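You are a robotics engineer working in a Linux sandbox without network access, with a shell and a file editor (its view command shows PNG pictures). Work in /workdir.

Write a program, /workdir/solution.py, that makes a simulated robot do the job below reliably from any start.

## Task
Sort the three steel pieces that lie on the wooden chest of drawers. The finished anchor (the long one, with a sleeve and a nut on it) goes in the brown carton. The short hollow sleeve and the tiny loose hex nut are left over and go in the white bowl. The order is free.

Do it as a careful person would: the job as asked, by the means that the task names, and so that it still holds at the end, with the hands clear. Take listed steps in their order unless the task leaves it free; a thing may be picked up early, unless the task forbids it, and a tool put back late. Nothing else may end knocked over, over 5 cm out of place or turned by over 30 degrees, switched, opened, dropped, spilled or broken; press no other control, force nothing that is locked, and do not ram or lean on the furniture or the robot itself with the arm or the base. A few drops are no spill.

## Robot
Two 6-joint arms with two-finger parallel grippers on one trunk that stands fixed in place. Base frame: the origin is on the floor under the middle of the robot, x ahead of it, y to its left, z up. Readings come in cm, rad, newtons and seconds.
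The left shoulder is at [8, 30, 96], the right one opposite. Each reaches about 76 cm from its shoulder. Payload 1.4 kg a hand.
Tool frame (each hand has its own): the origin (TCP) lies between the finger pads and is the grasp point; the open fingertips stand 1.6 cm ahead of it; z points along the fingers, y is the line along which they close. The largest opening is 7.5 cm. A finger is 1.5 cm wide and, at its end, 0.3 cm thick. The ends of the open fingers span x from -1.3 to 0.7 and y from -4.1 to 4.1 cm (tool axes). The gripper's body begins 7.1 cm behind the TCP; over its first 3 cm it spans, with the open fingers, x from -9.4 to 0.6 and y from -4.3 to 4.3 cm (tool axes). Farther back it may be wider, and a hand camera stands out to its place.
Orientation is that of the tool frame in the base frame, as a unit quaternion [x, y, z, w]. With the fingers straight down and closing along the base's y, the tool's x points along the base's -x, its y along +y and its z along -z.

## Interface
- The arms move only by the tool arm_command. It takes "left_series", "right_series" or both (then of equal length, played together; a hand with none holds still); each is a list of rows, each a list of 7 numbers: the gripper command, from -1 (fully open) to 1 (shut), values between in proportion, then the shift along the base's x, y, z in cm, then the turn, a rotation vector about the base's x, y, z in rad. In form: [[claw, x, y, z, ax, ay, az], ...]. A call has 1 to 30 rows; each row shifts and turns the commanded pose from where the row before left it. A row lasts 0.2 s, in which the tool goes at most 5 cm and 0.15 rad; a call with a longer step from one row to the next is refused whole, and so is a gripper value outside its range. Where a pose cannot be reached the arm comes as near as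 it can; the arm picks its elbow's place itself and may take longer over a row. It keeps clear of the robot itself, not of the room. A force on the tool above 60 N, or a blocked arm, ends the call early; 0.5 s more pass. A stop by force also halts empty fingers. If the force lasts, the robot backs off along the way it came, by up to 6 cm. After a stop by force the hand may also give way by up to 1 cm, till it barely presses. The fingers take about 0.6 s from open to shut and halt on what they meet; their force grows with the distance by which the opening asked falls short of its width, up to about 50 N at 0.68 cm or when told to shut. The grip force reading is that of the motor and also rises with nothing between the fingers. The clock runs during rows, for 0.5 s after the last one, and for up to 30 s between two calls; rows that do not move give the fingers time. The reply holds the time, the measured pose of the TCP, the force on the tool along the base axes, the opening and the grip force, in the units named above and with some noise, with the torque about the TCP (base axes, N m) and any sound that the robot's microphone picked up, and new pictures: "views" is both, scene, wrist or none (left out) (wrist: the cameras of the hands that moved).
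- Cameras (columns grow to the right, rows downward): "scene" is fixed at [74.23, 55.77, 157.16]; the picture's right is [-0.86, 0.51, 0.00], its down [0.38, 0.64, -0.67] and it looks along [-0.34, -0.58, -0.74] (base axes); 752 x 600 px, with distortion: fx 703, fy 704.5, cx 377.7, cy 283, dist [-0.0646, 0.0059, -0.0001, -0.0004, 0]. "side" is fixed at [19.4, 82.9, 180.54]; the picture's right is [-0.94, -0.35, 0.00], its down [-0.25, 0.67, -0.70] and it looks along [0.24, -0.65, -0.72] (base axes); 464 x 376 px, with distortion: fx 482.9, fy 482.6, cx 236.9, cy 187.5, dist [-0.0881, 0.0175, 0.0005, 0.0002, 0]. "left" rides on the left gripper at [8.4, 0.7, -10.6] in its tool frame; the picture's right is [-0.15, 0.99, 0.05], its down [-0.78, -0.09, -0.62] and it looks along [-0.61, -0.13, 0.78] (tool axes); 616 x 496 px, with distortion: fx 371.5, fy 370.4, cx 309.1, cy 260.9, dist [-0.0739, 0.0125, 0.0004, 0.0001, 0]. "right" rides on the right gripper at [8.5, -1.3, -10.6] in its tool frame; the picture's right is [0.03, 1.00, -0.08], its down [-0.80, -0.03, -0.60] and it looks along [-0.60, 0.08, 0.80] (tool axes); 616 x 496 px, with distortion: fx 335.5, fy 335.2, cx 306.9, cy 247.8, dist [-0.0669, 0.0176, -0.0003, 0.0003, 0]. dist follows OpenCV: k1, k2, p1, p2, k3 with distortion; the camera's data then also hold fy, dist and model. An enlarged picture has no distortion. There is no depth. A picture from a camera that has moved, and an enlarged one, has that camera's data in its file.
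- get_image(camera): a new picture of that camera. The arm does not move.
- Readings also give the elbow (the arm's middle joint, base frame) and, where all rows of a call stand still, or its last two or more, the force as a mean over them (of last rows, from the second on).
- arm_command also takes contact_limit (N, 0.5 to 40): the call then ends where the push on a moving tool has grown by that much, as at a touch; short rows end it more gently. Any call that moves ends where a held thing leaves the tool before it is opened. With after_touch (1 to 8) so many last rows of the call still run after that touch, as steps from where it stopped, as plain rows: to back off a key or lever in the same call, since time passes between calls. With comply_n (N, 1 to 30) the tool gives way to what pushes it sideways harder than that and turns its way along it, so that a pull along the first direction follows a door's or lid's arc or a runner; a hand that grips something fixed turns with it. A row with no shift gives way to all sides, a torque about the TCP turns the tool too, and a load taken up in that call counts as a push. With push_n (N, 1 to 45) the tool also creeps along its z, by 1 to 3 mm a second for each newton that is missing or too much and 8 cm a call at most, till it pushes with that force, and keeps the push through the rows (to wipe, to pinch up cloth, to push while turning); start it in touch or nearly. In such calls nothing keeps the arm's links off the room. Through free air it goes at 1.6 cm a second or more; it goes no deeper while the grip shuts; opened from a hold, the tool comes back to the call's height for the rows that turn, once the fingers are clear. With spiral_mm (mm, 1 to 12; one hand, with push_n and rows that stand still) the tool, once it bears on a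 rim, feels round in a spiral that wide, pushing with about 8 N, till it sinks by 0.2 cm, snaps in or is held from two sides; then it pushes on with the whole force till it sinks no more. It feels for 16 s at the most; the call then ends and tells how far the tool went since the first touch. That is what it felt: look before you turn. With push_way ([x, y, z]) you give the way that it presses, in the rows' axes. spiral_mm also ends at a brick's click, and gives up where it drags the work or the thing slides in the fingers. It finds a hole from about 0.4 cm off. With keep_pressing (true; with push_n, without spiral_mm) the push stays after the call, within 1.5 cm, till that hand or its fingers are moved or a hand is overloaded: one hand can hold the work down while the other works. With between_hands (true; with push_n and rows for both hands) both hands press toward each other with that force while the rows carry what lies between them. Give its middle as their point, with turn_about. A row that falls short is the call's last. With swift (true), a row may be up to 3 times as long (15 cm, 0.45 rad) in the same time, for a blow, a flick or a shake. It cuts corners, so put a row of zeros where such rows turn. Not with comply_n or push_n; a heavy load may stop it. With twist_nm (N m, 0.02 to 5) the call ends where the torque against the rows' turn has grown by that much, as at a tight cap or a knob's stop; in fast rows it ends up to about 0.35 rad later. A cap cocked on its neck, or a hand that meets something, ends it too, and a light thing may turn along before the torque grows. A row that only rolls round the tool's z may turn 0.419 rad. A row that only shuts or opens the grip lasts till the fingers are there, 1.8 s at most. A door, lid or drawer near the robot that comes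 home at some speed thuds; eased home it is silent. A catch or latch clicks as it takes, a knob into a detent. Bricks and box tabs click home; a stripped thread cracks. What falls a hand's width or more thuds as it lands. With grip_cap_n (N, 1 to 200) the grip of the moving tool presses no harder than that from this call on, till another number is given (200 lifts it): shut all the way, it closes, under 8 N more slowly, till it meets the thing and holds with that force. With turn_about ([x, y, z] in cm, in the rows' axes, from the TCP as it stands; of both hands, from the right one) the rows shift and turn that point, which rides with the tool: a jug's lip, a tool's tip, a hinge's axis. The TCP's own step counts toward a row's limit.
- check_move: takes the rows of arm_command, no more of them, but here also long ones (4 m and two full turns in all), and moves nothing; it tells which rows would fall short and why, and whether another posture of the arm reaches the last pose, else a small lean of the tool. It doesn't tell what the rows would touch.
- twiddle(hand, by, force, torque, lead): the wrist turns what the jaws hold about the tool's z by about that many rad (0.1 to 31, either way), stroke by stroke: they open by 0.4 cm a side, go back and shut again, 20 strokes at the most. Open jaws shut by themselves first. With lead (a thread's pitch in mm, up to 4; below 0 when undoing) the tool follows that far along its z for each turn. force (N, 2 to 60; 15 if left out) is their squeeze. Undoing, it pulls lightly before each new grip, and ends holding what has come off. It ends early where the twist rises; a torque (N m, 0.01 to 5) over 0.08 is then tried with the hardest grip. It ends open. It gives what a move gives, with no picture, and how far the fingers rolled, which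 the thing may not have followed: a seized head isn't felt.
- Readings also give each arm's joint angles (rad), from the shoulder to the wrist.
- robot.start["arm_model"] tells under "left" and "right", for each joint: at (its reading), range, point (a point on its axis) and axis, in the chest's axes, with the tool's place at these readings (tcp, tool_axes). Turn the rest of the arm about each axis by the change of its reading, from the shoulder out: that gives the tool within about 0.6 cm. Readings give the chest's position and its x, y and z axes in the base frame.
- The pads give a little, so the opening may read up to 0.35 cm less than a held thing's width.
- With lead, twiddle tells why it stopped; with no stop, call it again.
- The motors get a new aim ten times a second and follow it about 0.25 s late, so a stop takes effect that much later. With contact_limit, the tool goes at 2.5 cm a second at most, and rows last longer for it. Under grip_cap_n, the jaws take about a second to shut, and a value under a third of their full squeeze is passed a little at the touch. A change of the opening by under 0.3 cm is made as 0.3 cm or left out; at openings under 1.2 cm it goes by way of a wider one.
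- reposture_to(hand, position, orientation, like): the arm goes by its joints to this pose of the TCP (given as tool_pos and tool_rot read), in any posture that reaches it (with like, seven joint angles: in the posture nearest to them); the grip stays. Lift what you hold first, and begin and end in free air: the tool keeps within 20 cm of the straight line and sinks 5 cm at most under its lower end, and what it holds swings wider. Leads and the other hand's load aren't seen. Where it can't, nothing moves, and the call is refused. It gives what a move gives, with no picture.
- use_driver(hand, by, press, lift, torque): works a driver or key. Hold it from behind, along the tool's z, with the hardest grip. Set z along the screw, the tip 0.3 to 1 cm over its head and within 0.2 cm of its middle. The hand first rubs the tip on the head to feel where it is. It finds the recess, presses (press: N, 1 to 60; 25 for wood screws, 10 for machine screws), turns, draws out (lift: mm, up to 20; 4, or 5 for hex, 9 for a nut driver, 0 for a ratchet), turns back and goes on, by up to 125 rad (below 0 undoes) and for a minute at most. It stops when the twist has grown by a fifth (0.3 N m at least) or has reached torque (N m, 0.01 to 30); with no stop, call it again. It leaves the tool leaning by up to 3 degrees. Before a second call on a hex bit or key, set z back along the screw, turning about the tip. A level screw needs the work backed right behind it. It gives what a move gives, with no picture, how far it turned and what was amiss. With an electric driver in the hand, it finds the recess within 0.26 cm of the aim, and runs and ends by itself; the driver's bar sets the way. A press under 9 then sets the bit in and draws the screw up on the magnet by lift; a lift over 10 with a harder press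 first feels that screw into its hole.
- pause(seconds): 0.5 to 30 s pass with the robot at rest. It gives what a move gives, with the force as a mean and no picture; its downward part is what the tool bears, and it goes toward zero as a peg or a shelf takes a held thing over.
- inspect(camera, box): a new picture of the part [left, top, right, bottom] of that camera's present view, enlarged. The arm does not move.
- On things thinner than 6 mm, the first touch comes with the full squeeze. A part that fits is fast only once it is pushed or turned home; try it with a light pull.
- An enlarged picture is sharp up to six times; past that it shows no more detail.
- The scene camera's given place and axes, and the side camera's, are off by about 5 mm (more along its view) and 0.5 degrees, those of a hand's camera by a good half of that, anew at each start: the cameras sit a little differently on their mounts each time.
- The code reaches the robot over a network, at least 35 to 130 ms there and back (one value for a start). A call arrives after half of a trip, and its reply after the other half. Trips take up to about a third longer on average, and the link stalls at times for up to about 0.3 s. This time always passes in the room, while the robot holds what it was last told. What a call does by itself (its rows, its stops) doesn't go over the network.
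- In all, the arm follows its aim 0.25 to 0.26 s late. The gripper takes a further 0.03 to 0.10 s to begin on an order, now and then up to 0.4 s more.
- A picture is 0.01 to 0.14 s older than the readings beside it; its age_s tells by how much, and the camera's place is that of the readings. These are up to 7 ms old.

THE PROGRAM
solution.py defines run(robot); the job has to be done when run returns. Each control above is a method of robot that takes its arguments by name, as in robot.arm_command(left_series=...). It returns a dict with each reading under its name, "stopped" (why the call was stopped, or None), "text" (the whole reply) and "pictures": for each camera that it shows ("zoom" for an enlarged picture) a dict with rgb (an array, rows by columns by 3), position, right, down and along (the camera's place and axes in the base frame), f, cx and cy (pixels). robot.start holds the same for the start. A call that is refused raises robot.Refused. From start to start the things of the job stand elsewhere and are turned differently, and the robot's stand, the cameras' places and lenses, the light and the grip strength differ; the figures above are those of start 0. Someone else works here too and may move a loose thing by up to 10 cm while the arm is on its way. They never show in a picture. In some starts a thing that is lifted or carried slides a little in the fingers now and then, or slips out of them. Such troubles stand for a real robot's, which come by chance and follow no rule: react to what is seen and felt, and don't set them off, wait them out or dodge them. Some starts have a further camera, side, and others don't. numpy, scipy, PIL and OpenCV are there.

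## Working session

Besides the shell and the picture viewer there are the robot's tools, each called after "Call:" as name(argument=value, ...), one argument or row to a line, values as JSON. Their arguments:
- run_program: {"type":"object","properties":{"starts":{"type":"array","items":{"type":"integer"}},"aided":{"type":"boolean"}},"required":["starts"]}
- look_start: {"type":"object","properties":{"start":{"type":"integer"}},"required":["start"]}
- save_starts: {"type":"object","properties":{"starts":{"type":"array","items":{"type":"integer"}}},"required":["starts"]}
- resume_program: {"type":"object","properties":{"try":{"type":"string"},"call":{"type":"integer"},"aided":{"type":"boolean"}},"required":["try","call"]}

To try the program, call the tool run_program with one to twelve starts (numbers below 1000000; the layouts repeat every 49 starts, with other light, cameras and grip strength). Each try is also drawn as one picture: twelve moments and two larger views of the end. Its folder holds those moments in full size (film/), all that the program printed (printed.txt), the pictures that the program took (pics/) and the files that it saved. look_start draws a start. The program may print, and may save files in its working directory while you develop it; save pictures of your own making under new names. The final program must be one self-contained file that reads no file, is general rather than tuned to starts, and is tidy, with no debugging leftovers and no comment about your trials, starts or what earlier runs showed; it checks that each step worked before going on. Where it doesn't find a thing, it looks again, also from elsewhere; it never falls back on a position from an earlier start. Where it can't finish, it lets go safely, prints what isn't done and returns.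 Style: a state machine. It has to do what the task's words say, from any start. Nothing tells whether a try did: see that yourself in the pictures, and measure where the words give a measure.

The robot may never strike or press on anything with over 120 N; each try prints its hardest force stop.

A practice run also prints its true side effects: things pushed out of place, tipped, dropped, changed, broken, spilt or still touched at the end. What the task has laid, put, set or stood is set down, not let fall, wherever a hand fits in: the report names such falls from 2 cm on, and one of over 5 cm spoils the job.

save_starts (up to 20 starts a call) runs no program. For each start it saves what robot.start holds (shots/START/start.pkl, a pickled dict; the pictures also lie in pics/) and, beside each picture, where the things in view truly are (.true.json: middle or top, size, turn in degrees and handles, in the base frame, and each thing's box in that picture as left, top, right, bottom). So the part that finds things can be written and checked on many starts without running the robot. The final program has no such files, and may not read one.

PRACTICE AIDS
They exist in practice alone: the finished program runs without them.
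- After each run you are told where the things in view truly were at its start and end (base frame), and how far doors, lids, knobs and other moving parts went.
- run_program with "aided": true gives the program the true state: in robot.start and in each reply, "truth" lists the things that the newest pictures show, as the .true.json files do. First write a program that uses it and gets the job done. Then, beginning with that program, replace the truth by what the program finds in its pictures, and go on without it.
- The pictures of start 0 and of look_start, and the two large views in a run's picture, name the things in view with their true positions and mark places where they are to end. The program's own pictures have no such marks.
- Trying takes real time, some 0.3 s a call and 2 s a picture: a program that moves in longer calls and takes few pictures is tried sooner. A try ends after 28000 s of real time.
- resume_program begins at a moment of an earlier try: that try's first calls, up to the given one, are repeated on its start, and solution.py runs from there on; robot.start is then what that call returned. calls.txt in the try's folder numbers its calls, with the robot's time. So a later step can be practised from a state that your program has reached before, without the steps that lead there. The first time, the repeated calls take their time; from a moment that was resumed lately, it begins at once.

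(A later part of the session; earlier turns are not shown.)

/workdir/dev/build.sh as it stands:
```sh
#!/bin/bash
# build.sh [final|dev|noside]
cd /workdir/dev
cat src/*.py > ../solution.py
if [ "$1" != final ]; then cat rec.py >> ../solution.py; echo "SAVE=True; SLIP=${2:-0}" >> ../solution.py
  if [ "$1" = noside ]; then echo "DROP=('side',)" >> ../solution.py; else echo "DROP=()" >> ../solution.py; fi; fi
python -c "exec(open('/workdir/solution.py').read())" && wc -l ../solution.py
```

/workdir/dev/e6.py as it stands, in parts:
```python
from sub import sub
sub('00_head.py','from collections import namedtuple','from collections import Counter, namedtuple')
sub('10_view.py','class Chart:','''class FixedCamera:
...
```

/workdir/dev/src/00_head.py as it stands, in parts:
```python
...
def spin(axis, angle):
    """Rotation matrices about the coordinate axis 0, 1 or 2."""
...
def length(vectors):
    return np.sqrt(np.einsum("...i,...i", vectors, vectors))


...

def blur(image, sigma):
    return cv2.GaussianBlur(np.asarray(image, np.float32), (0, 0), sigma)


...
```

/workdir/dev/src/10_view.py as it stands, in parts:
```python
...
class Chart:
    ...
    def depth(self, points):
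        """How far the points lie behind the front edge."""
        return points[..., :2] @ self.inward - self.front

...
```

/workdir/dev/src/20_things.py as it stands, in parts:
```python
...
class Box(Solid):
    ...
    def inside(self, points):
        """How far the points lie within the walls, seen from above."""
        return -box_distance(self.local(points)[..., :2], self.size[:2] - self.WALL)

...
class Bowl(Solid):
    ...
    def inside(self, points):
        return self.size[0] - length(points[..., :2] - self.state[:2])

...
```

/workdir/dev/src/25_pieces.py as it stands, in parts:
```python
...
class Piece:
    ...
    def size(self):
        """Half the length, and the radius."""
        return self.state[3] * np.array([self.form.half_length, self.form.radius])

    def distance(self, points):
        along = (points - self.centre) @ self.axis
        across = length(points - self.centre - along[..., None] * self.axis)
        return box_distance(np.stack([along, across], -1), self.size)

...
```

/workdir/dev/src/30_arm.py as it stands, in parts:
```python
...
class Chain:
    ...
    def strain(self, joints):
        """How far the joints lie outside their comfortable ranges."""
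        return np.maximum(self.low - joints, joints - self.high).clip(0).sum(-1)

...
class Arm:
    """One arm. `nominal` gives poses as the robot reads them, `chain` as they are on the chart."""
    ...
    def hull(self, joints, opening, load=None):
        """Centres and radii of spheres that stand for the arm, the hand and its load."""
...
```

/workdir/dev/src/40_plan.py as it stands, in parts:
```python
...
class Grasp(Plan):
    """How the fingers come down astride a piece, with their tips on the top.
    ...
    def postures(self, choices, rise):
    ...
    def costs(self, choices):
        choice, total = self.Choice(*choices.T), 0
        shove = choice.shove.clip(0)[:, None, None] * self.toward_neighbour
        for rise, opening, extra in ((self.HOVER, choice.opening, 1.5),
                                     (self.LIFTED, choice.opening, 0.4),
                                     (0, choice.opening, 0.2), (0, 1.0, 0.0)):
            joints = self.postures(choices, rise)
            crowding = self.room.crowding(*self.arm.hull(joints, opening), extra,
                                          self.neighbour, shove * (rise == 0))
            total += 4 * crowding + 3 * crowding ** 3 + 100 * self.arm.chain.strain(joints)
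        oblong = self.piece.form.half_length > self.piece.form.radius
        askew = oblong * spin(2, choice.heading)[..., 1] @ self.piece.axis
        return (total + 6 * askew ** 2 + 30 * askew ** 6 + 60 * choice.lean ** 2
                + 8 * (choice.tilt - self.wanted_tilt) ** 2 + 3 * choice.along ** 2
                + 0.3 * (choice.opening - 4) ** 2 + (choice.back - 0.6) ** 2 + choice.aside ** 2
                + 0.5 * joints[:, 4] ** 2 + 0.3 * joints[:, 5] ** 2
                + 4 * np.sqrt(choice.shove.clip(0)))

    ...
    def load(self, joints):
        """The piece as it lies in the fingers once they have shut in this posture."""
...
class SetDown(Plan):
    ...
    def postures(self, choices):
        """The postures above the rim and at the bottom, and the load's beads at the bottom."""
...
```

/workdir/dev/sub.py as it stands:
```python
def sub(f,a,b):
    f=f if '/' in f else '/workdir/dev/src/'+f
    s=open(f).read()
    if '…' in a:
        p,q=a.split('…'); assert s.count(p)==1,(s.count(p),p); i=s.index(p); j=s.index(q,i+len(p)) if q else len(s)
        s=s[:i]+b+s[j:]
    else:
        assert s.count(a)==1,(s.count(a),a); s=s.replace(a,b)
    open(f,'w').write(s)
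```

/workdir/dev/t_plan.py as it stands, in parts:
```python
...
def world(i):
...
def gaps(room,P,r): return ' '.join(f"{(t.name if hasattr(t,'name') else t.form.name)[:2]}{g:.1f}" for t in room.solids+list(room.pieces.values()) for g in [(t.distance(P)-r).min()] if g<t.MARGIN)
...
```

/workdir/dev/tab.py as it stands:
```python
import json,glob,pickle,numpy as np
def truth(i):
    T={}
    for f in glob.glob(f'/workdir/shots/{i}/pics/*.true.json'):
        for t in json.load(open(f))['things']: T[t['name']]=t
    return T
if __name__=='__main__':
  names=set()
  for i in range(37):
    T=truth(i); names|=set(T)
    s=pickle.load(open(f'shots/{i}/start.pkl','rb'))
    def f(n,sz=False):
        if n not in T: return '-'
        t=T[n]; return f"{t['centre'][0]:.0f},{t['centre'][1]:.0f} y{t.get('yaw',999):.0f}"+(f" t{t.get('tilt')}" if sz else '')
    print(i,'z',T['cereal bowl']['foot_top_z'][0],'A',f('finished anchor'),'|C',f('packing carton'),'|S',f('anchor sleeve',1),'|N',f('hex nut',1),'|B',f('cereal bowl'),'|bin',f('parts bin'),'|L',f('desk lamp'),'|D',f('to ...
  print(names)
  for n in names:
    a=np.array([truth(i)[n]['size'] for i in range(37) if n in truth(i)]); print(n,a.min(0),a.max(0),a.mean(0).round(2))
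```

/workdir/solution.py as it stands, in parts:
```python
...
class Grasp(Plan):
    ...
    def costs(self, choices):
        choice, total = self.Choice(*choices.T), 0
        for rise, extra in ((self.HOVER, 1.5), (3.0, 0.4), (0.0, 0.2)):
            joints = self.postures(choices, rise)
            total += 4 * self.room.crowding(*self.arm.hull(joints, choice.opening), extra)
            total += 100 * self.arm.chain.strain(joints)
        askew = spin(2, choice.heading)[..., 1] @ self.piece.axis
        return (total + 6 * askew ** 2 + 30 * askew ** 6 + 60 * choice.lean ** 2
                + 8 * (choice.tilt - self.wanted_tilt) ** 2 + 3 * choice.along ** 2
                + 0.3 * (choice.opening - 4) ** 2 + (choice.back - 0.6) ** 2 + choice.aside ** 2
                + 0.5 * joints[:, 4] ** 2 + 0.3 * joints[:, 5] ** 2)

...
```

```bash
cd /workdir/dev && grep -c shove src/40_plan.py src/25_pieces.py && sed -i 's/g.load(g.posture(0)));/g.load(g.posture(0)),0);/' t_plan.py && cat > t4.py <<'E'
from t_plan import *
print('tilts',Counter((truth(i).get('anchor sleeve',{}).get('tilt'),truth(i).get('hex nut',{}).get('tilt')) for i in range(37)))
for i in range(37):
    try: r,room=world(i)
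    except KeyError: continue
    for n in ('nut','sleeve','anchor'):
        arm=Arm(r,'left' if n=='anchor' else 'right'); c=room.carton if n=='anchor' else room.bowl
        far=length((c.pos-arm.chain.base)[:2]); tilt=np.interp(far,[52,66],[0.3,0.45 if n=='nut' else 0.62])
        g=Grasp(arm,room,room.pieces[n],tilt); del room.pieces[n]
        if g.cost>1.2: print(i,n,round(g.cost,1),g.choice)
r,room=world(20); arm=Arm(r,'right'); del room.pieces['sleeve']
for d in (4.3,6,7.5,9):
  for a in (180,225,270):
    p=room.pieces['nut']; p.state[:2]=room.bowl.state[:2]+d*spin(2,np.radians(a))[:2,0]
    g=Grasp(arm,room,p,0.4); print('nut',d,a,round(g.cost,1),g.choice)
arm=Arm(r,'left')
for d in (0.6,2):
    p=room.pieces['anchor']; c=room.carton; p.state[2]=c.state[2]; p.state[:2]=c.state[:2]-(c.size[1]+d)*spin(2,c.state[2])[:2,1]
    g=Grasp(arm,room,p,0.4); print('anchor',d,p.state,round(g.cost,1),g.choice)
E
python t4.py
```

```text
src/40_plan.py:6
src/25_pieces.py:2
tilts Counter({(90, 0): 37})
0 nut 11.0 [ 0.41  0.39  0.   -0.01  4.03  0.6  -0.01 -2.66]
0 sleeve 9.8 [ 0.04  0.75 -0.07  0.    4.53  0.61  0.21 -5.06]
0 anchor 19.1 [ 0.19  0.75  0.09 -0.15  4.18  0.66 -0.22  2.  ]
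1 nut 14.6 [-0.42  0.07 -0.    0.    3.99  0.6  -0.01 -1.32]
1 sleeve 14.6 [-0.15  0.75 -0.09  0.    4.77  0.58  0.01 -2.83]
1 anchor 14.4 [-0.07  0.14 -0.   -0.04  4.07  0.62 -0.   -1.64]
2 nut 11.4 [ 0.46  0.39  0.   -0.01  3.98  0.61 -0.   -2.6 ]
2 sleeve 10.1 [ 0.01  0.75 -0.07 -0.02  4.63  0.63 -0.01 -0.64]
2 anchor 12.7 [ 0.07  0.1   0.    0.12  3.68  0.6   0.12 -0.89]
3 nut 15.5 [ 0.43  0.39 -0.   -0.    3.99  0.62  0.   -2.05]
3 sleeve 14.1 [-0.13  0.75 -0.09  0.01  4.8   0.58 -0.   -1.97]
3 anchor 14.8 [-0.05  0.15  0.   -0.1   3.9   0.93  0.14 -4.58]
4 nut 14.7 [ 0.19  0.07 -0.    0.    4.    0.59  0.02 -0.82]
4 sleeve 13.2 [-0.15  0.75 -0.09 -0.02  4.52  0.54  0.02 -4.7 ]
4 anchor 15.3 [-0.07  0.15  0.   -0.37  3.89  1.1   0.14 -3.65]
5 nut 11.1 [ 0.47  0.07  0.    0.    3.87  0.67  0.22 -2.08]
5 sleeve 11.4 [ 0.01  0.75  0.07 -0.02  4.47  0.65  0.02 -1.85]
5 anchor 13.1 [ 0.03  0.75  0.09 -0.01  4.65  0.52 -0.02 -1.59]
6 nut 11.0 [ 0.3   0.07  0.    0.    4.    0.6  -0.   -1.18]
6 sleeve 10.3 [ 0.15  0.75  0.07  0.    4.55  0.64  0.07 -5.81]
6 anchor 12.3 [ 0.09  0.1  -0.   -0.57  3.54  0.6   0.04 -4.71]
7 nut 15.9 [-0.49  0.33  0.1   0.1   3.91  0.5  -0.27 -5.98]
7 sleeve 13.5 [ 0.14  0.75  0.08 -0.02  5.    0.67  0.01 -4.75]
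7 anchor 17.6 [-0.02  0.75 -0.1   0.02  4.91  0.42 -0.01 -0.06]
8 nut 10.3 [ 0.42  0.39  0.   -0.01  4.01  0.61 -0.   -2.3 ]
8 sleeve 9.2 [ 0.05  0.75 -0.07  0.01  4.47  0.58 -0.   -1.9 ]
8 anchor 10.8 [ 0.1   0.08  0.   -0.02  3.95  0.61 -0.03 -3.06]
9 nut 10.6 [ 0.59  0.09  0.   -0.01  4.03  0.59  0.01 -1.93]
9 sleeve 11.0 [ 0.01  0.75 -0.07 -0.    4.59  0.63  0.03 -2.24]
9 anchor 11.1 [ 0.07  0.09  0.    0.01  3.81  0.62 -0.04 -3.51]
10 nut 10.6 [ 0.14  0.39 -0.    0.    3.99  0.64 -0.01 -1.5 ]
10 sleeve 9.7 [-0.08  0.75 -0.07  0.04  4.4   0.6   0.   -3.58]
10 anchor 11.7 [-0.02  0.09 -0.    0.03  3.93  0.61 -0.06 -1.68]
11 nut 13.5 [ 0.15  0.39 -0.   -0.02  3.94  0.59 -0.02 -0.41]
11 sleeve 11.9 [-0.16  0.75 -0.08 -0.01  4.76  0.54 -0.09 -2.42]
11 anchor 14.9 [-0.09  0.15  0.   -0.46  3.87  0.66  0.01 -1.93]
12 nut 10.1 [ 0.37  0.07 -0.    0.    4.01  0.6   0.   -1.97]
12 sleeve 10.0 [-0.01  0.75 -0.07  0.    4.48  0.61  0.   -4.73]
12 anchor 11.2 [ 0.05  0.08 -0.   -0.02  3.91  0.58  0.05 -1.52]
13 nut 13.5 [ 0.42  0.07  0.    0.    4.    0.59  0.   -4.62]
13 sleeve 12.5 [-0.09  0.75 -0.08 -0.01  4.64  0.65 -0.07 -4.04]
13 anchor 13.9 [-0.02  0.14 -0.   -0.35  3.79  0.61  0.05 -4.65]
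14 nut 10.6 [ 0.22  0.07 -0.   -0.    3.99  0.6   0.   -1.61]
14 sleeve 10.3 [-0.11  0.75 -0.07  0.09  4.6   0.5  -0.04 -4.12]
14 anchor 11.9 [-0.05  0.09  0.    0.02  4.02  0.66  0.   -2.9 ]
15 nut 14.9 [ 0.27  0.39 -0.    0.    3.98  0.63 -0.01 -2.36]
15 sleeve 12.9 [-0.04  0.75 -0.08  0.03  4.77  0.62 -0.   -0.84]
15 anchor 13.9 [ 0.03  0.14  0.    0.03  3.85  0.67  0.08 -3.5 ]
16 nut 13.3 [ 0.24  0.07  0.    0.01  3.98  0.61 -0.   -2.56]
16 sleeve 13.2 [-0.07  0.75 -0.08  0.02  4.58  0.53  0.07 -5.86]
16 anchor 13.4 [-0.    0.13  0.   -0.01  3.97  0.66  0.03 -3.08]
17 nut 13.4 [-0.72  0.07  0.    0.01  3.44  0.61 -0.05 -4.28]
17 sleeve 13.0 [-0.18  0.73 -0.09 -0.03  4.47  0.59 -0.16 -1.8 ]
17 anchor 12.9 [-0.1   0.12 -0.   -0.08  3.99  0.57  0.1  -2.11]
18 nut 15.9 [ 0.37  0.39  0.   -0.    4.    0.61 -0.01 -1.43]
18 sleeve 14.3 [-0.06  0.75 -0.09 -0.01  4.81  0.57  0.03 -1.94]
18 anchor 15.9 [ 0.02  0.16  0.   -0.09  4.12  1.11  0.03 -4.42]
19 nut 9.2 [ 0.07  0.07  0.    0.    3.98  0.59  0.02 -3.72]
19 sleeve 9.5 [-0.18  0.73 -0.07  0.02  4.41  0.58  0.03 -3.68]
19 anchor 10.7 [-0.19  0.75 -0.08  0.04  4.57  0.65 -0.01 -0.08]
20 nut 10.6 [ 0.4   0.39 -0.   -0.    4.01  0.61  0.   -1.91]
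20 sleeve 9.8 [ 0.06  0.75 -0.07  0.03  4.51  0.69  0.05 -4.33]
20 anchor 12.0 [ 0.12  0.09 -0.   -0.02  3.44  0.71 -0.11 -3.03]
21 nut 9.8 [ 0.25  0.07 -0.   -0.    4.    0.59 -0.   -1.14]
21 sleeve 10.4 [-0.15  0.71 -0.07 -0.02  4.43  0.58  0.01 -0.84]
21 anchor 11.3 [-0.09  0.1  -0.   -0.25  4.03  0.62  0.   -3.8 ]
22 nut 15.1 [ 0.3   0.39  0.   -0.02  3.95  0.61  0.01 -0.8 ]
22 sleeve 13.1 [ 0.03  0.75 -0.08  0.02  4.88  0.54  0.01 -0.73]
22 anchor 14.5 [ 0.1   0.14  0.   -0.04  3.96  0.82  0.09 -2.78]
23 nut 10.4 [ 0.43  0.39  0.    0.02  4.06  0.64  0.09 -0.18]
23 sleeve 10.0 [ 0.09  0.75  0.07  0.02  4.49  0.68  0.07 -2.7 ]
23 anchor 10.6 [ 0.03  0.08  0.    0.01  3.97  0.58 -0.04 -3.99]
24 nut 13.9 [ 0.52  0.39  0.    0.01  4.03  0.57  0.01 -3.98]
24 sleeve 12.4 [-0.13  0.75 -0.08 -0.07  4.65  0.5  -0.15 -1.9 ]
24 anchor 13.2 [-0.05  0.13 -0.   -0.2   3.88  0.63 -0.05 -1.38]
25 nut 15.0 [ 0.39  0.39  0.    0.01  3.95  0.64  0.02 -1.04]
25 sleeve 13.1 [-0.11  0.75 -0.09  0.03  4.8   0.67  0.09 -1.27]
25 anchor 17.1 [-0.13  0.75 -0.1   0.01  5.    0.61 -0.02 -1.11]
26 nut 10.0 [ 0.33  0.39 -0.   -0.    4.01  0.61 -0.   -2.93]
26 sleeve 9.0 [-0.14  0.75 -0.07  0.03  4.44  0.56 -0.02 -3.3 ]
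26 anchor 11.5 [-0.16  0.75 -0.08  0.01  4.68  0.61 -0.   -4.65]
27 nut 10.9 [ 0.38  0.39  0.    0.02  3.97  0.64 -0.03 -0.  ]
27 sleeve 10.4 [-0.19  0.75 -0.07  0.06  4.31  0.55  0.03 -3.4 ]
27 anchor 12.8 [-0.05  0.75  0.09  0.05  4.57  0.63  0.03 -0.44]
28 nut 13.1 [ 0.22  0.07  0.   -0.01  4.01  0.6   0.01 -3.13]
28 sleeve 12.7 [-0.14  0.75 -0.08 -0.02  4.69  0.62  0.02 -5.03]
28 anchor 13.7 [-0.07  0.12  0.   -0.11  3.97  0.65  0.02 -1.19]
29 nut 11.2 [ 0.47  0.39 -0.    0.    4.01  0.61  0.02 -5.31]
29 sleeve 10.7 [ 0.12  0.75  0.07 -0.02  4.41  0.62 -0.03 -2.31]
29 anchor 12.1 [ 0.05  0.1  -0.   -0.11  3.77  0.42 -0.14 -2.96]
30 nut 14.7 [ 0.22  0.08 -0.    0.    4.05  0.76 -0.02 -3.79]
30 sleeve 13.5 [-0.13  0.75 -0.09  0.03  4.69  0.36 -0.04 -0.9 ]
30 anchor 17.5 [ 0.04  0.75  0.1  -0.07  4.63  0.66 -0.08 -0.02]
31 nut 14.0 [ 0.41  0.39  0.    0.    4.11  0.62 -0.04 -2.26]
31 sleeve 12.2 [-0.02  0.75 -0.08  0.04  4.66  0.51  0.06 -4.8 ]
31 anchor 19.7 [ 0.13  0.75  0.11 -0.6   4.25  0.52  0.31 -5.97]
32 nut 14.7 [ 0.3   0.39 -0.   -0.01  3.98  0.55  0.01 -1.74]
32 sleeve 12.8 [ 0.15  0.75  0.09 -0.08  4.62  0.53  0.11 -5.72]
32 anchor 15.3 [ 0.07  0.14  0.   -0.08  3.73  1.01  0.16 -3.11]
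33 nut 10.5 [ 0.14  0.07  0.   -0.    4.    0.62  0.05 -3.66]
33 sleeve 11.1 [-0.18  0.69 -0.08  0.    4.48  0.67 -0.04 -0.49]
33 anchor 12.5 [-0.05  0.75  0.08  0.01  4.8   0.61 -0.07 -5.83]
34 nut 13.9 [ 0.35  0.39  0.    0.01  4.01  0.62 -0.01 -2.37]
34 sleeve 12.3 [ 0.18  0.75  0.08  0.    4.88  0.6  -0.02 -6.  ]
34 anchor 13.2 [ 0.1   0.13  0.   -0.06  3.68  0.56  0.05 -1.84]
35 nut 10.8 [ 0.45  0.07 -0.   -0.    3.99  0.59  0.01 -2.59]
35 sleeve 10.4 [-0.05  0.75 -0.07  0.01  4.37  0.58 -0.08 -4.9 ]
35 anchor 11.4 [ 0.02  0.09 -0.   -0.02  4.    0.62 -0.01 -1.66]
36 nut 15.2 [ 0.18  0.39 -0.   -0.    3.98  0.6  -0.01 -1.55]
36 sleeve 13.3 [-0.16  0.75 -0.09  0.01  4.82  0.61 -0.01 -1.75]
36 anchor 17.6 [-0.18  0.75 -0.1   0.07  4.9   0.58  0.12 -4.72]
nut 4.3 180 36.5 [-0.    0.75 -0.    0.07  2.92  0.89 -0.    0.78]
nut 4.3 225 36.6 [ 0.77  0.75 -0.    0.07  2.82  0.91  0.02  0.79]
nut 4.3 270 79.1 [ 0.18  0.63  0.    0.01  4.99  1.2  -0.99  1.06]
nut 6 180 21.9 [0.   0.72 0.   0.   4.05 0.6  0.01 4.04]
nut 6 225 21.9 [0.75 0.71 0.   0.02 4.   0.63 0.02 4.08]
nut 6 270 22.7 [ 0.16  0.63 -0.    0.01  3.11  1.1   0.14  4.8 ]
nut 7.5 180 18.9 [ 1.32  0.39 -0.   -0.01  3.33  0.61  0.07  3.8 ]
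nut 7.5 225 18.7 [-0.53  0.33  0.1   0.    3.64  0.55 -0.22  3.41]
nut 7.5 270 20.6 [0.14 0.42 0.   0.01 3.17 1.27 0.53 3.95]
nut 9 180 16.9 [ 1.3   0.34 -0.1  -0.04  3.88  0.77  0.16  2.01]
nut 9 225 16.7 [-0.51  0.33  0.11 -0.01  3.31  0.65 -0.3   1.57]
nut 9 270 18.9 [0.15 0.42 0.   0.03 3.15 1.28 0.52 2.35]
anchor 0.6 [62.24 17.94 -1.71  0.96] 28.2 [ 1.09  0.75 -0.12 -0.03  4.33  0.76  0.13  2.91]
anchor 2 [60.86 18.14 -1.71  0.96] 23.6 [ 1.18  0.73 -0.12 -0.11  3.99  0.85  0.39  1.18]
```

```bash
cd /workdir/dev && cat > e.py <<'E'
from sub import sub
sub('25_pieces.py','''    def crowding(…''','''    def crowding(self, centres, radii, extra, but=None):
        """The closeness of sets of spheres to the top and to the things on it, summed up."""
        bulk = (radii > 0.9) & (self.chart.depth(centres) > -radii - 2)
        over_top = np.where(bulk, centres[..., 2] - self.chart.height, np.inf)
        return closeness(over_top - radii, 1.5 + extra) + sum(
            closeness(thing.distance(centres) - radii, thing.MARGIN + extra)
            for thing in self.solids + list(self.pieces.values()) if thing is not but)


''')
sub('00_head.py','''def blur(''','''def closeness(gaps, margin):
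    """0 if all gaps keep the margin, 1 if the least is nil, and more for an overlap."""
    return (1 - gaps.min(-1) / margin).clip(0) ** 2


def blur(''')
sub('40_plan.py','''        choice, total = self.Choice(*choices.T), 0
        shove…        oblong =''','''        choice, neighbour = self.Choice(*choices.T), self.neighbour
        shove = np.outer(choice.shove.clip(0), self.toward_neighbour)
        total = 4 * np.sqrt(length(shove)) + 30 * neighbour.inside(self.piece.centre - shove).clip(0)
        for rise, extra in ((self.HOVER, 1.5), (self.LIFTED, 0.4), (0, 0.2)):
            joints = self.postures(choices, rise)
            centres, radii = self.arm.hull(joints, choice.opening)
            crowding = self.room.crowding(centres, radii, extra, but=neighbour)
            if rise == 0:  # the neighbour has given way by then, and the fingers have to shut
                centres = np.hstack([centres, self.arm.hull(joints, 0)[0]]) - shove[:, None]
                radii = np.tile(radii, 2)
            crowding += closeness(neighbour.distance(centres) - radii, neighbour.MARGIN + extra)
            total += 4 * crowding + 3 * crowding ** 3 + 100 * self.arm.chain.strain(joints)
''')
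sub('40_plan.py','''joints[:, 5] ** 2
                + 4 * np.sqrt(choice.shove.clip(0)))''','''joints[:, 5] ** 2)''')
sub('40_plan.py','''        total = 4 * np.sqrt(length(shove)) + 30 *''','''        total = 4 * length(shove) ** 0.5 + 30 *''')
E
python e.py; sed -i 's/g.cost>1.2/g.cost>2/' t4.py; python t4.py | tail -24
```

```text
tilts Counter({(90, 0): 37})
0 anchor 5.2 [ 0.43  0.75  0.12  0.33  3.8   0.87 -0.38 -4.42]
nut 4.3 180 12.5 [0.   0.75 0.   0.   3.93 0.68 0.02 4.8 ]
nut 4.3 225 12.5 [ 0.74  0.75  0.    0.01  4.01  0.72 -0.01  4.8 ]
nut 4.3 270 23.1 [0.12 0.61 0.12 0.15 5.   0.46 0.22 2.98]
nut 6 180 9.1 [ 0.13  0.73 -0.    0.01  4.02  0.6  -0.01  4.03]
nut 6 225 9.1 [ 0.62  0.74  0.    0.    4.01  0.61 -0.    3.99]
nut 6 270 9.9 [ 0.13  0.68  0.03 -0.01  3.31  0.99  0.1   4.76]
nut 7.5 180 7.4 [ 0.13  0.75 -0.   -0.    4.01  0.61 -0.    2.35]
nut 7.5 225 7.4 [0.63 0.75 0.   0.   4.01 0.6  0.01 2.35]
nut 7.5 270 8.4 [ 0.12  0.69  0.03 -0.    3.28  0.94  0.06  3.18]
nut 9 180 4.5 [ 0.    0.75  0.    0.    4.08  0.72 -0.   -0.57]
nut 9 225 4.5 [ 0.79  0.75 -0.   -0.01  4.08  0.73 -0.02 -2.21]
nut 9 270 6.4 [ 0.12  0.7   0.04 -0.    3.17  0.95  0.02  1.5 ]
anchor 0.6 [62.24 17.94 -1.71  0.96] 9.8 [ 1.07  0.7  -0.11 -0.04  3.57  0.71  0.04  2.61]
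anchor 2 [60.86 18.14 -1.71  0.96] 7.2 [ 1.16  0.69 -0.11 -0.08  3.35  0.67  0.29  0.92]
```

```bash
cd /workdir/dev && cat > e.py <<'E'
from sub import sub
sub('40_plan.py','''        total = 4 * length(shove) ** 0.5 + 30 *…        for rise, extra''','''        across = spin(2, choice.heading)[..., 1]
        tips = self.piece.centre + np.outer([-0.5, 0.5], choice.opening)[..., None] * across
        total = 4 * np.sqrt(length(shove)) + 30 * neighbour.inside(tips - shove).clip(0).sum(0)
''')
sub('40_plan.py','oblong * spin(2, choice.heading)[..., 1] @','oblong * across @')
E
python e.py; sed -i 's/for i in range(37):/for i in (0,):/' t4.py; python t4.py | grep "270\|anchor"; ./build.sh dev 1; rm -f ../runs/008*/log.pkl
```

```text
0 anchor 5.2 [ 0.43  0.75  0.12  0.33  3.8   0.87 -0.38 -4.42]
nut 4.3 270 15.1 [ 0.08  0.75  0.12  0.05  2.6   1.12 -0.62  4.8 ]
nut 6 270 9.9 [ 0.13  0.68  0.03 -0.01  3.33  0.98  0.11  4.8 ]
nut 7.5 270 8.4 [0.13 0.69 0.03 0.   3.29 0.95 0.07 3.22]
nut 9 270 6.4 [ 0.12  0.7   0.04 -0.    3.17  0.95  0.02  1.5 ]
anchor 0.6 [62.24 17.94 -1.71  0.96] 9.8 [ 1.07  0.7  -0.1  -0.01  3.57  0.75 -0.01  2.63]
anchor 2 [60.86 18.14 -1.71  0.96] 7.2 [ 1.16  0.69 -0.11 -0.08  3.35  0.67  0.29  0.92]
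1483 ../solution.py
```

Call:
run_program(
  starts=[68,69,71,72,73,75],
  aided=true,
)

```text
start 68: the program ran to its end; ended at 346 s after 250 calls; force stops 0; side effects: none; picture: runs/011_start68/film.png
truly, at the start (base frame, cm): finished anchor middle [51.8, 1.7, 79.5], turned -97.0 degrees; packing carton middle [66.8, -3.3, 81.3], turned -26.0 degrees; anchor sleeve middle [49.5, -33.2, 79.4], turned -97.0 degrees; cereal bowl middle [58.2, -17.6, 81.9], turned -164.0 degrees; hex nut middle [44.9, -27.8, 79.1], turned -146.0 degrees; parts bin middle [60.7, 18.0, 84.8], turned -95.0 degrees; top chest drawer middle [59.1, -14.0, 66.9], slid to 0.0 (shut 0.0, open 34.3); desk lamp middle [65.2, -45.3, 99.8], turned -117.0 degrees; desk lamp switch middle [69.2, -52.2, 80.9], slid to -0.0 (shut 0.0, open 0.2); desk lamp cord middle [82.1, -32.9, 82.4]
truly, at the end (base frame, cm): finished anchor middle [67.0, -2.8, 79.8], turned -77.0 degrees; packing carton middle [66.2, -3.2, 81.3], turned -26.0 degrees; anchor sleeve middle [58.9, -18.4, 80.1], turned 103.0 degrees; cereal bowl middle [58.4, -16.1, 81.9], turned -164.0 degrees; hex nut middle [58.3, -15.0, 79.9], turned -132.0 degrees; parts bin middle [60.7, 18.0, 84.8], turned -95.0 degrees
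truly, parts that move: top chest drawer slides from 0 (shut) to 343 (open) mm: 0 at the start, 0 to 0 on the way, 0 at the end; desk lamp switch slides from 0 (shut) to 2 (open) mm: -0 at the start, -0 to -0 on the way, -0 at the end; second chest drawer slides from 0 (shut) to 343 (open) mm: 0 at the start, 0 to 0 on the way, 0 at the end
CARRY: the right arm ended its move early: injected slip
CARRY: the right arm ended its move early: injected slip
CARRY: the left arm ended its move early: injected slip
Done: the anchor is in the carton, the sleeve and the nut are in the bowl.
cpu 78

start 69: the program ran to its end; ended at 385 s after 321 calls; force stops 0; side effects: nut on the floor; picture: runs/011_start69/film.png
truly, at the start (base frame, cm): finished anchor middle [50.9, 14.8, 82.8], turned -83.0 degrees; packing carton middle [66.8, 17.3, 84.7], turned -98.0 degrees; anchor sleeve middle [57.0, -21.3, 82.7], turned -83.0 degrees; cereal bowl middle [60.9, -7.1, 85.5], turned 82.0 degrees; hex nut middle [48.8, -11.8, 82.5], turned 18.0 degrees; parts bin middle [57.8, 31.9, 87.9], turned -71.0 degrees; desk lamp middle [76.0, -29.8, 104.1], turned -103.0 degrees; top chest drawer middle [62.1, 0.6, 69.7], slid to 0.0 (shut 0.0, open 35.9); desk lamp switch middle [81.7, -35.8, 84.3], slid to -0.0 (shut 0.0, open 0.2)
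truly, at the end (base frame, cm): finished anchor middle [66.3, 17.7, 83.2], turned 115.0 degrees; packing carton middle [65.9, 17.6, 84.7], turned -98.0 degrees; anchor sleeve middle [61.7, -7.2, 83.5], turned -66.0 degrees; cereal bowl middle [61.1, -6.4, 85.5], turned 82.0 degrees; hex nut middle [71.1, 120.5, -0.3], turned 106.0 degrees; parts bin middle [57.8, 31.9, 87.9], turned -71.0 degrees
truly, parts that move: top chest drawer slides from 0 (shut) to 359 (open) mm: 0 at the start, 0 to 0 on the way, 0 at the end; desk lamp switch slides from 0 (shut) to 2 (open) mm: -0 at the start, -0 to -0 on the way, -0 at the end; second chest drawer slides from 0 (shut) to 359 (open) mm: 0 at the start, 0 to 0 on the way, 0 at the end
CARRY: the right arm ended its move early: injected slip
CARRY: the right arm ended its move early: injected slip
CARRY: the left arm ended its move early: injected slip
APPROACH: the hand can't get at the nut
RECOVER: the left arm ended its move early: out of reach
RECOVER: the left arm ended its move early: out of reach
RECOVER: the left arm ended its move early: out of reach
RECOVER: the left arm ended its move early: out of reach
RECOVER: the left arm ended its move early: out of reach
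RECOVER: the left arm ended its move early: out of reach
RECOVER: the left arm ended its move early: out of reach
RECOVER: the left arm ended its move early: out of reach
RECOVER: the left arm ended its move early: out of reach
RECOVER: the left arm ended its move early: out of reach
RECOVER: the left arm ended its move early: out of reach
RECOVER: the left arm ended its move early: out of reach
RECOVER: the left arm ended its move early: out of reach
RECOVER: the left arm ended its move early: out of reach
RECOVER: the left arm ended its move early: out of reach
RECOVER: the left arm ended its move early: out of reach
RECOVER: the left arm ended its move early: out of reach
RECOVER: the left arm ended its move early: out of reach
RECOVER: the left arm ended its move early: out of reach
RECOVER: the left arm ended its move early: out of reach
RECOVER: the left arm ended its move early: out of reach
RECOVER: the left arm ended its move early: out of reach
RECOVER: the left arm ended its move early: out of reach
RECOVER: the left arm ended its move early: out of reach
RECOVER: the left arm ended its move early: out of reach
RECOVER: the left arm ended its move early: out of reach
RECOVER: the left arm ended its move early: out of reach
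Not done: the nut is not known to be in the bowl.
cpu 85

start 71: the program ran to its end; ended at 330 s after 249 calls; force stops 0; side effects: none; picture: runs/011_start71/film.png
truly, at the start (base frame, cm): finished anchor middle [49.7, 23.0, 92.5], turned -84.0 degrees; packing carton middle [66.5, 25.2, 94.7], turned 98.0 degrees; anchor sleeve middle [56.1, -17.0, 92.4], turned -84.0 degrees; cereal bowl middle [65.1, 0.3, 95.3], turned -142.0 degrees; hex nut middle [47.1, -14.6, 92.2], turned -33.0 degrees; parts bin middle [57.1, 43.9, 98.2], turned -95.0 degrees; top chest drawer middle [62.0, 7.2, 78.0], slid to 0.0 (shut 0.0, open 39.7); desk lamp switch middle [83.2, -33.3, 94.2], slid to -0.0 (shut 0.0, open 0.2); desk lamp middle [77.0, -26.6, 116.1], turned -104.0 degrees
truly, at the end (base frame, cm): finished anchor middle [66.9, 25.3, 93.0], turned 75.0 degrees; packing carton middle [66.4, 25.9, 94.7], turned 96.0 degrees; anchor sleeve middle [64.7, -0.1, 93.3], turned 116.0 degrees; cereal bowl middle [64.9, 0.3, 95.3], turned -143.0 degrees; hex nut middle [65.2, 2.0, 93.0], turned -90.0 degrees; parts bin middle [57.1, 43.9, 98.2], turned -95.0 degrees
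truly, parts that move: top chest drawer slides from 0 (shut) to 397 (open) mm: 0 at the start, 0 to 0 on the way, 0 at the end; desk lamp switch slides from 0 (shut) to 2 (open) mm: -0 at the start, -0 to -0 on the way, -0 at the end; second chest drawer slides from 0 (shut) to 397 (open) mm: 0 at the start, 0 to 0 on the way, 0 at the end
CARRY: the right arm ended its move early: injected slip
CARRY: the right arm ended its move early: injected slip
CARRY: the left arm ended its move early: injected slip
Done: the anchor is in the carton, the sleeve and the nut are in the bowl.
cpu 88

start 72: the program ran to its end; ended at 333 s after 262 calls; force stops 0; side effects: none; picture: runs/011_start72/film.png
truly, at the start (base frame, cm): finished anchor middle [43.1, 19.1, 82.2], turned -88.0 degrees; packing carton middle [56.7, 12.3, 84.0], turned 4.0 degrees; anchor sleeve middle [46.4, -16.8, 82.1], turned -88.0 degrees; cereal bowl middle [56.2, -5.2, 84.9], turned -77.0 degrees; hex nut middle [45.4, -11.9, 81.8], turned -14.0 degrees; parts bin middle [49.9, 34.2, 87.9], turned -92.0 degrees; desk lamp middle [64.3, -26.5, 103.1], turned -108.0 degrees; desk lamp switch middle [69.5, -32.8, 83.6], slid to -0.0 (shut 0.0, open 0.2); top chest drawer middle [53.0, 4.3, 69.3], slid to 0.0 (shut 0.0, open 35.3); mug middle [74.2, 40.9, 85.7], turned -70.0 degrees; sponge middle [75.3, 17.7, 83.1]; desk lamp cord middle [79.4, -11.2, 85.2]
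truly, at the end (base frame, cm): finished anchor middle [56.9, 12.0, 82.5], turned -106.0 degrees; packing carton middle [56.8, 12.8, 84.0], turned 3.0 degrees; anchor sleeve middle [56.4, -6.4, 82.9], turned 109.0 degrees; cereal bowl middle [56.4, -5.1, 84.9], turned -77.0 degrees; hex nut middle [55.3, -4.0, 82.6], turned 84.0 degrees; parts bin middle [49.9, 34.2, 87.9], turned -92.0 degrees; desk lamp middle [64.3, -26.5, 103.1], turned -108.0 degrees
truly, parts that move: desk lamp switch slides from 0 (shut) to 2 (open) mm: -0 at the start, -0 to -0 on the way, -0 at the end; top chest drawer slides from 0 (shut) to 353 (open) mm: 0 at the start, 0 to 0 on the way, 0 at the end; second chest drawer slides from 0 (shut) to 353 (open) mm: 0 at the start, 0 to 0 on the way, 0 at the end
CARRY: the right arm ended its move early: injected slip
CARRY: the right arm ended its move early: injected slip
CARRY: the left arm ended its move early: injected slip
Done: the anchor is in the carton, the sleeve and the nut are in the bowl.
cpu 76

start 73: the program ran to its end; ended at 332 s after 258 calls; force stops 0; side effects: none; picture: runs/011_start73/film.png
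truly, at the start (base frame, cm): finished anchor middle [46.0, 19.1, 90.3], turned -93.0 degrees; packing carton middle [58.1, 15.3, 92.4], turned -88.0 degrees; anchor sleeve middle [46.4, -20.4, 90.1], turned -93.0 degrees; cereal bowl middle [64.6, -4.9, 93.3], turned 142.0 degrees; hex nut middle [40.0, -10.2, 89.9], turned -90.0 degrees; parts bin middle [53.7, 36.9, 96.0], turned -98.0 degrees; top chest drawer middle [55.6, 2.0, 76.1], slid to 0.0 (shut 0.0, open 38.7); desk lamp switch middle [70.2, -40.0, 91.8], slid to -0.0 (shut 0.0, open 0.2); desk lamp middle [65.1, -32.6, 113.2], turned -113.0 degrees
truly, at the end (base frame, cm): finished anchor middle [57.8, 15.8, 90.7], turned -68.0 degrees; packing carton middle [58.1, 15.3, 92.4], turned -88.0 degrees; anchor sleeve middle [64.7, -5.2, 91.0], turned -64.0 degrees; cereal bowl middle [65.0, -4.8, 93.3], turned 142.0 degrees; hex nut middle [65.1, -3.0, 90.7], turned -39.0 degrees; parts bin middle [53.7, 36.9, 96.0], turned -98.0 degrees; desk lamp middle [65.1, -32.6, 113.2], turned -113.0 degrees
truly, parts that move: top chest drawer slides from 0 (shut) to 387 (open) mm: 0 at the start, 0 to 0 on the way, 0 at the end; desk lamp switch slides from 0 (shut) to 2 (open) mm: -0 at the start, -0 to -0 on the way, -0 at the end; second chest drawer slides from 0 (shut) to 387 (open) mm: 0 at the start, 0 to 0 on the way, 0 at the end
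CARRY: the right arm ended its move early: injected slip
CARRY: the right arm ended its move early: injected slip
CARRY: the left arm ended its move early: injected slip
Done: the anchor is in the carton, the sleeve and the nut are in the bowl.
cpu 82

start 75: the program ran to its end; ended at 328 s after 251 calls; force stops 0; side effects: none; picture: runs/011_start75/film.png
truly, at the start (base frame, cm): finished anchor middle [51.5, 11.1, 81.3], turned -95.0 degrees; packing carton middle [65.5, 9.1, 83.2], turned -24.0 degrees; anchor sleeve middle [50.5, -24.4, 81.2], turned -95.0 degrees; cereal bowl middle [68.0, -12.5, 83.9], turned 158.0 degrees; hex nut middle [47.8, -16.1, 81.0], turned -62.0 degrees; parts bin middle [66.4, 27.9, 86.8], turned -95.0 degrees; desk lamp middle [66.9, -36.1, 102.0], turned -115.0 degrees; desk lamp switch middle [71.2, -42.9, 82.7], slid to -0.0 (shut 0.0, open 0.2); top chest drawer middle [59.5, -4.6, 68.6], slid to 0.0 (shut 0.0, open 34.9); desk lamp cord middle [83.5, -22.9, 84.3]
truly, at the end (base frame, cm): finished anchor middle [65.8, 9.8, 81.7], turned -101.0 degrees; packing carton middle [65.9, 9.9, 83.2], turned -24.0 degrees; anchor sleeve middle [69.6, -13.7, 82.0], turned -70.0 degrees; cereal bowl middle [69.0, -12.1, 83.9], turned 159.0 degrees; hex nut middle [69.3, -10.5, 81.7], turned -64.0 degrees
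truly, parts that move: desk lamp switch slides from 0 (shut) to 2 (open) mm: -0 at the start, -0 to -0 on the way, -0 at the end; top chest drawer slides from 0 (shut) to 349 (open) mm: 0 at the start, 0 to 0 on the way, 0 at the end; second chest drawer slides from 0 (shut) to 349 (open) mm: 0 at the start, 0 to 0 on the way, 0 at the end
CARRY: the right arm ended its move early: injected slip
CARRY: the right arm ended its move early: injected slip
CARRY: the left arm ended its move early: injected slip
Done: the anchor is in the carton, the sleeve and the nut are in the bowl.
cpu 79
```

```bash
cd /workdir/dev; cat > track.py <<'E'
import pickle,sys,numpy as np
L=pickle.load(open(f'/workdir/runs/{sys.argv[1]}/log.pkl','rb')); last={}
for i,(n,kw,r) in enumerate(L):
    for t in r.get('truth') or []:
        if any(a in t['name'] for a in sys.argv[2:]):
            c=np.array(t['centre'])
            if t['name'] not in last or abs(c-last[t['name']]).max()>0.25: print(i,t['name'],c,t.get('tilt'),t.get('yaw')); last[t['name']]=c
E
python track.py 011_start69 nut; grep -n "==.*nut\|SEARCH\|seen.*nut" ../runs/011_start69/trace.txt | grep -v RECOVER | sed 's/seen.*nut/seen nut/' | cut -c1-60 | sed -n 7,30p; sed -n 3,14p ../runs/011_start69/trace.txt | grep -v "cal\|eye\|reg"; python - <<'E'
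import json,glob
from tab import truth
print({k:v['centre'] for k,v in truth(20).items() if k in('mug','sponge')})
E
```

```text
0 hex nut [ 48.8 -11.8  82.5] 0 18.0
42 hex nut [ 47.6 -12.2  84.1] 2 22.0
43 hex nut [47.5 87.4  5.2] 60 -123.0
44 hex nut [ 69.8 120.1   0.5] 47 82.0
45 hex nut [ 71.1 120.5  -0.3] 0 106.0
32:== GRIP nut call 40 t=None
35:== CARRY nut call 43 t=53.5
38:== WITHDRAW nut call 47 t=59.0
40:== CHOOSE nut call 49 t=63.7
166:== SEARCH anchor call 205 t=None
178:== SEARCH anchor call 225 t=None
185: seen nut [68.51 17.63  0.4   0.98] 0.31
190:== APPROACH nut call 241 t=308.2
 h 81.48 front 44.875 [0.99 0.11] 
  bowl [60.84 -8.75  0.09  1.02  0.    0.  ] [3.71] 
  bin [58.11 31.06  0.33  1.06 -0.09 -0.08] [2.64] 
  carton [66.86 16.09  1.44  0.98  0.    0.  ] [2.82] 
  lamp [ 85.35 -34.94   0.11   0.96   0.     0.  ] [1.68]
{}
```

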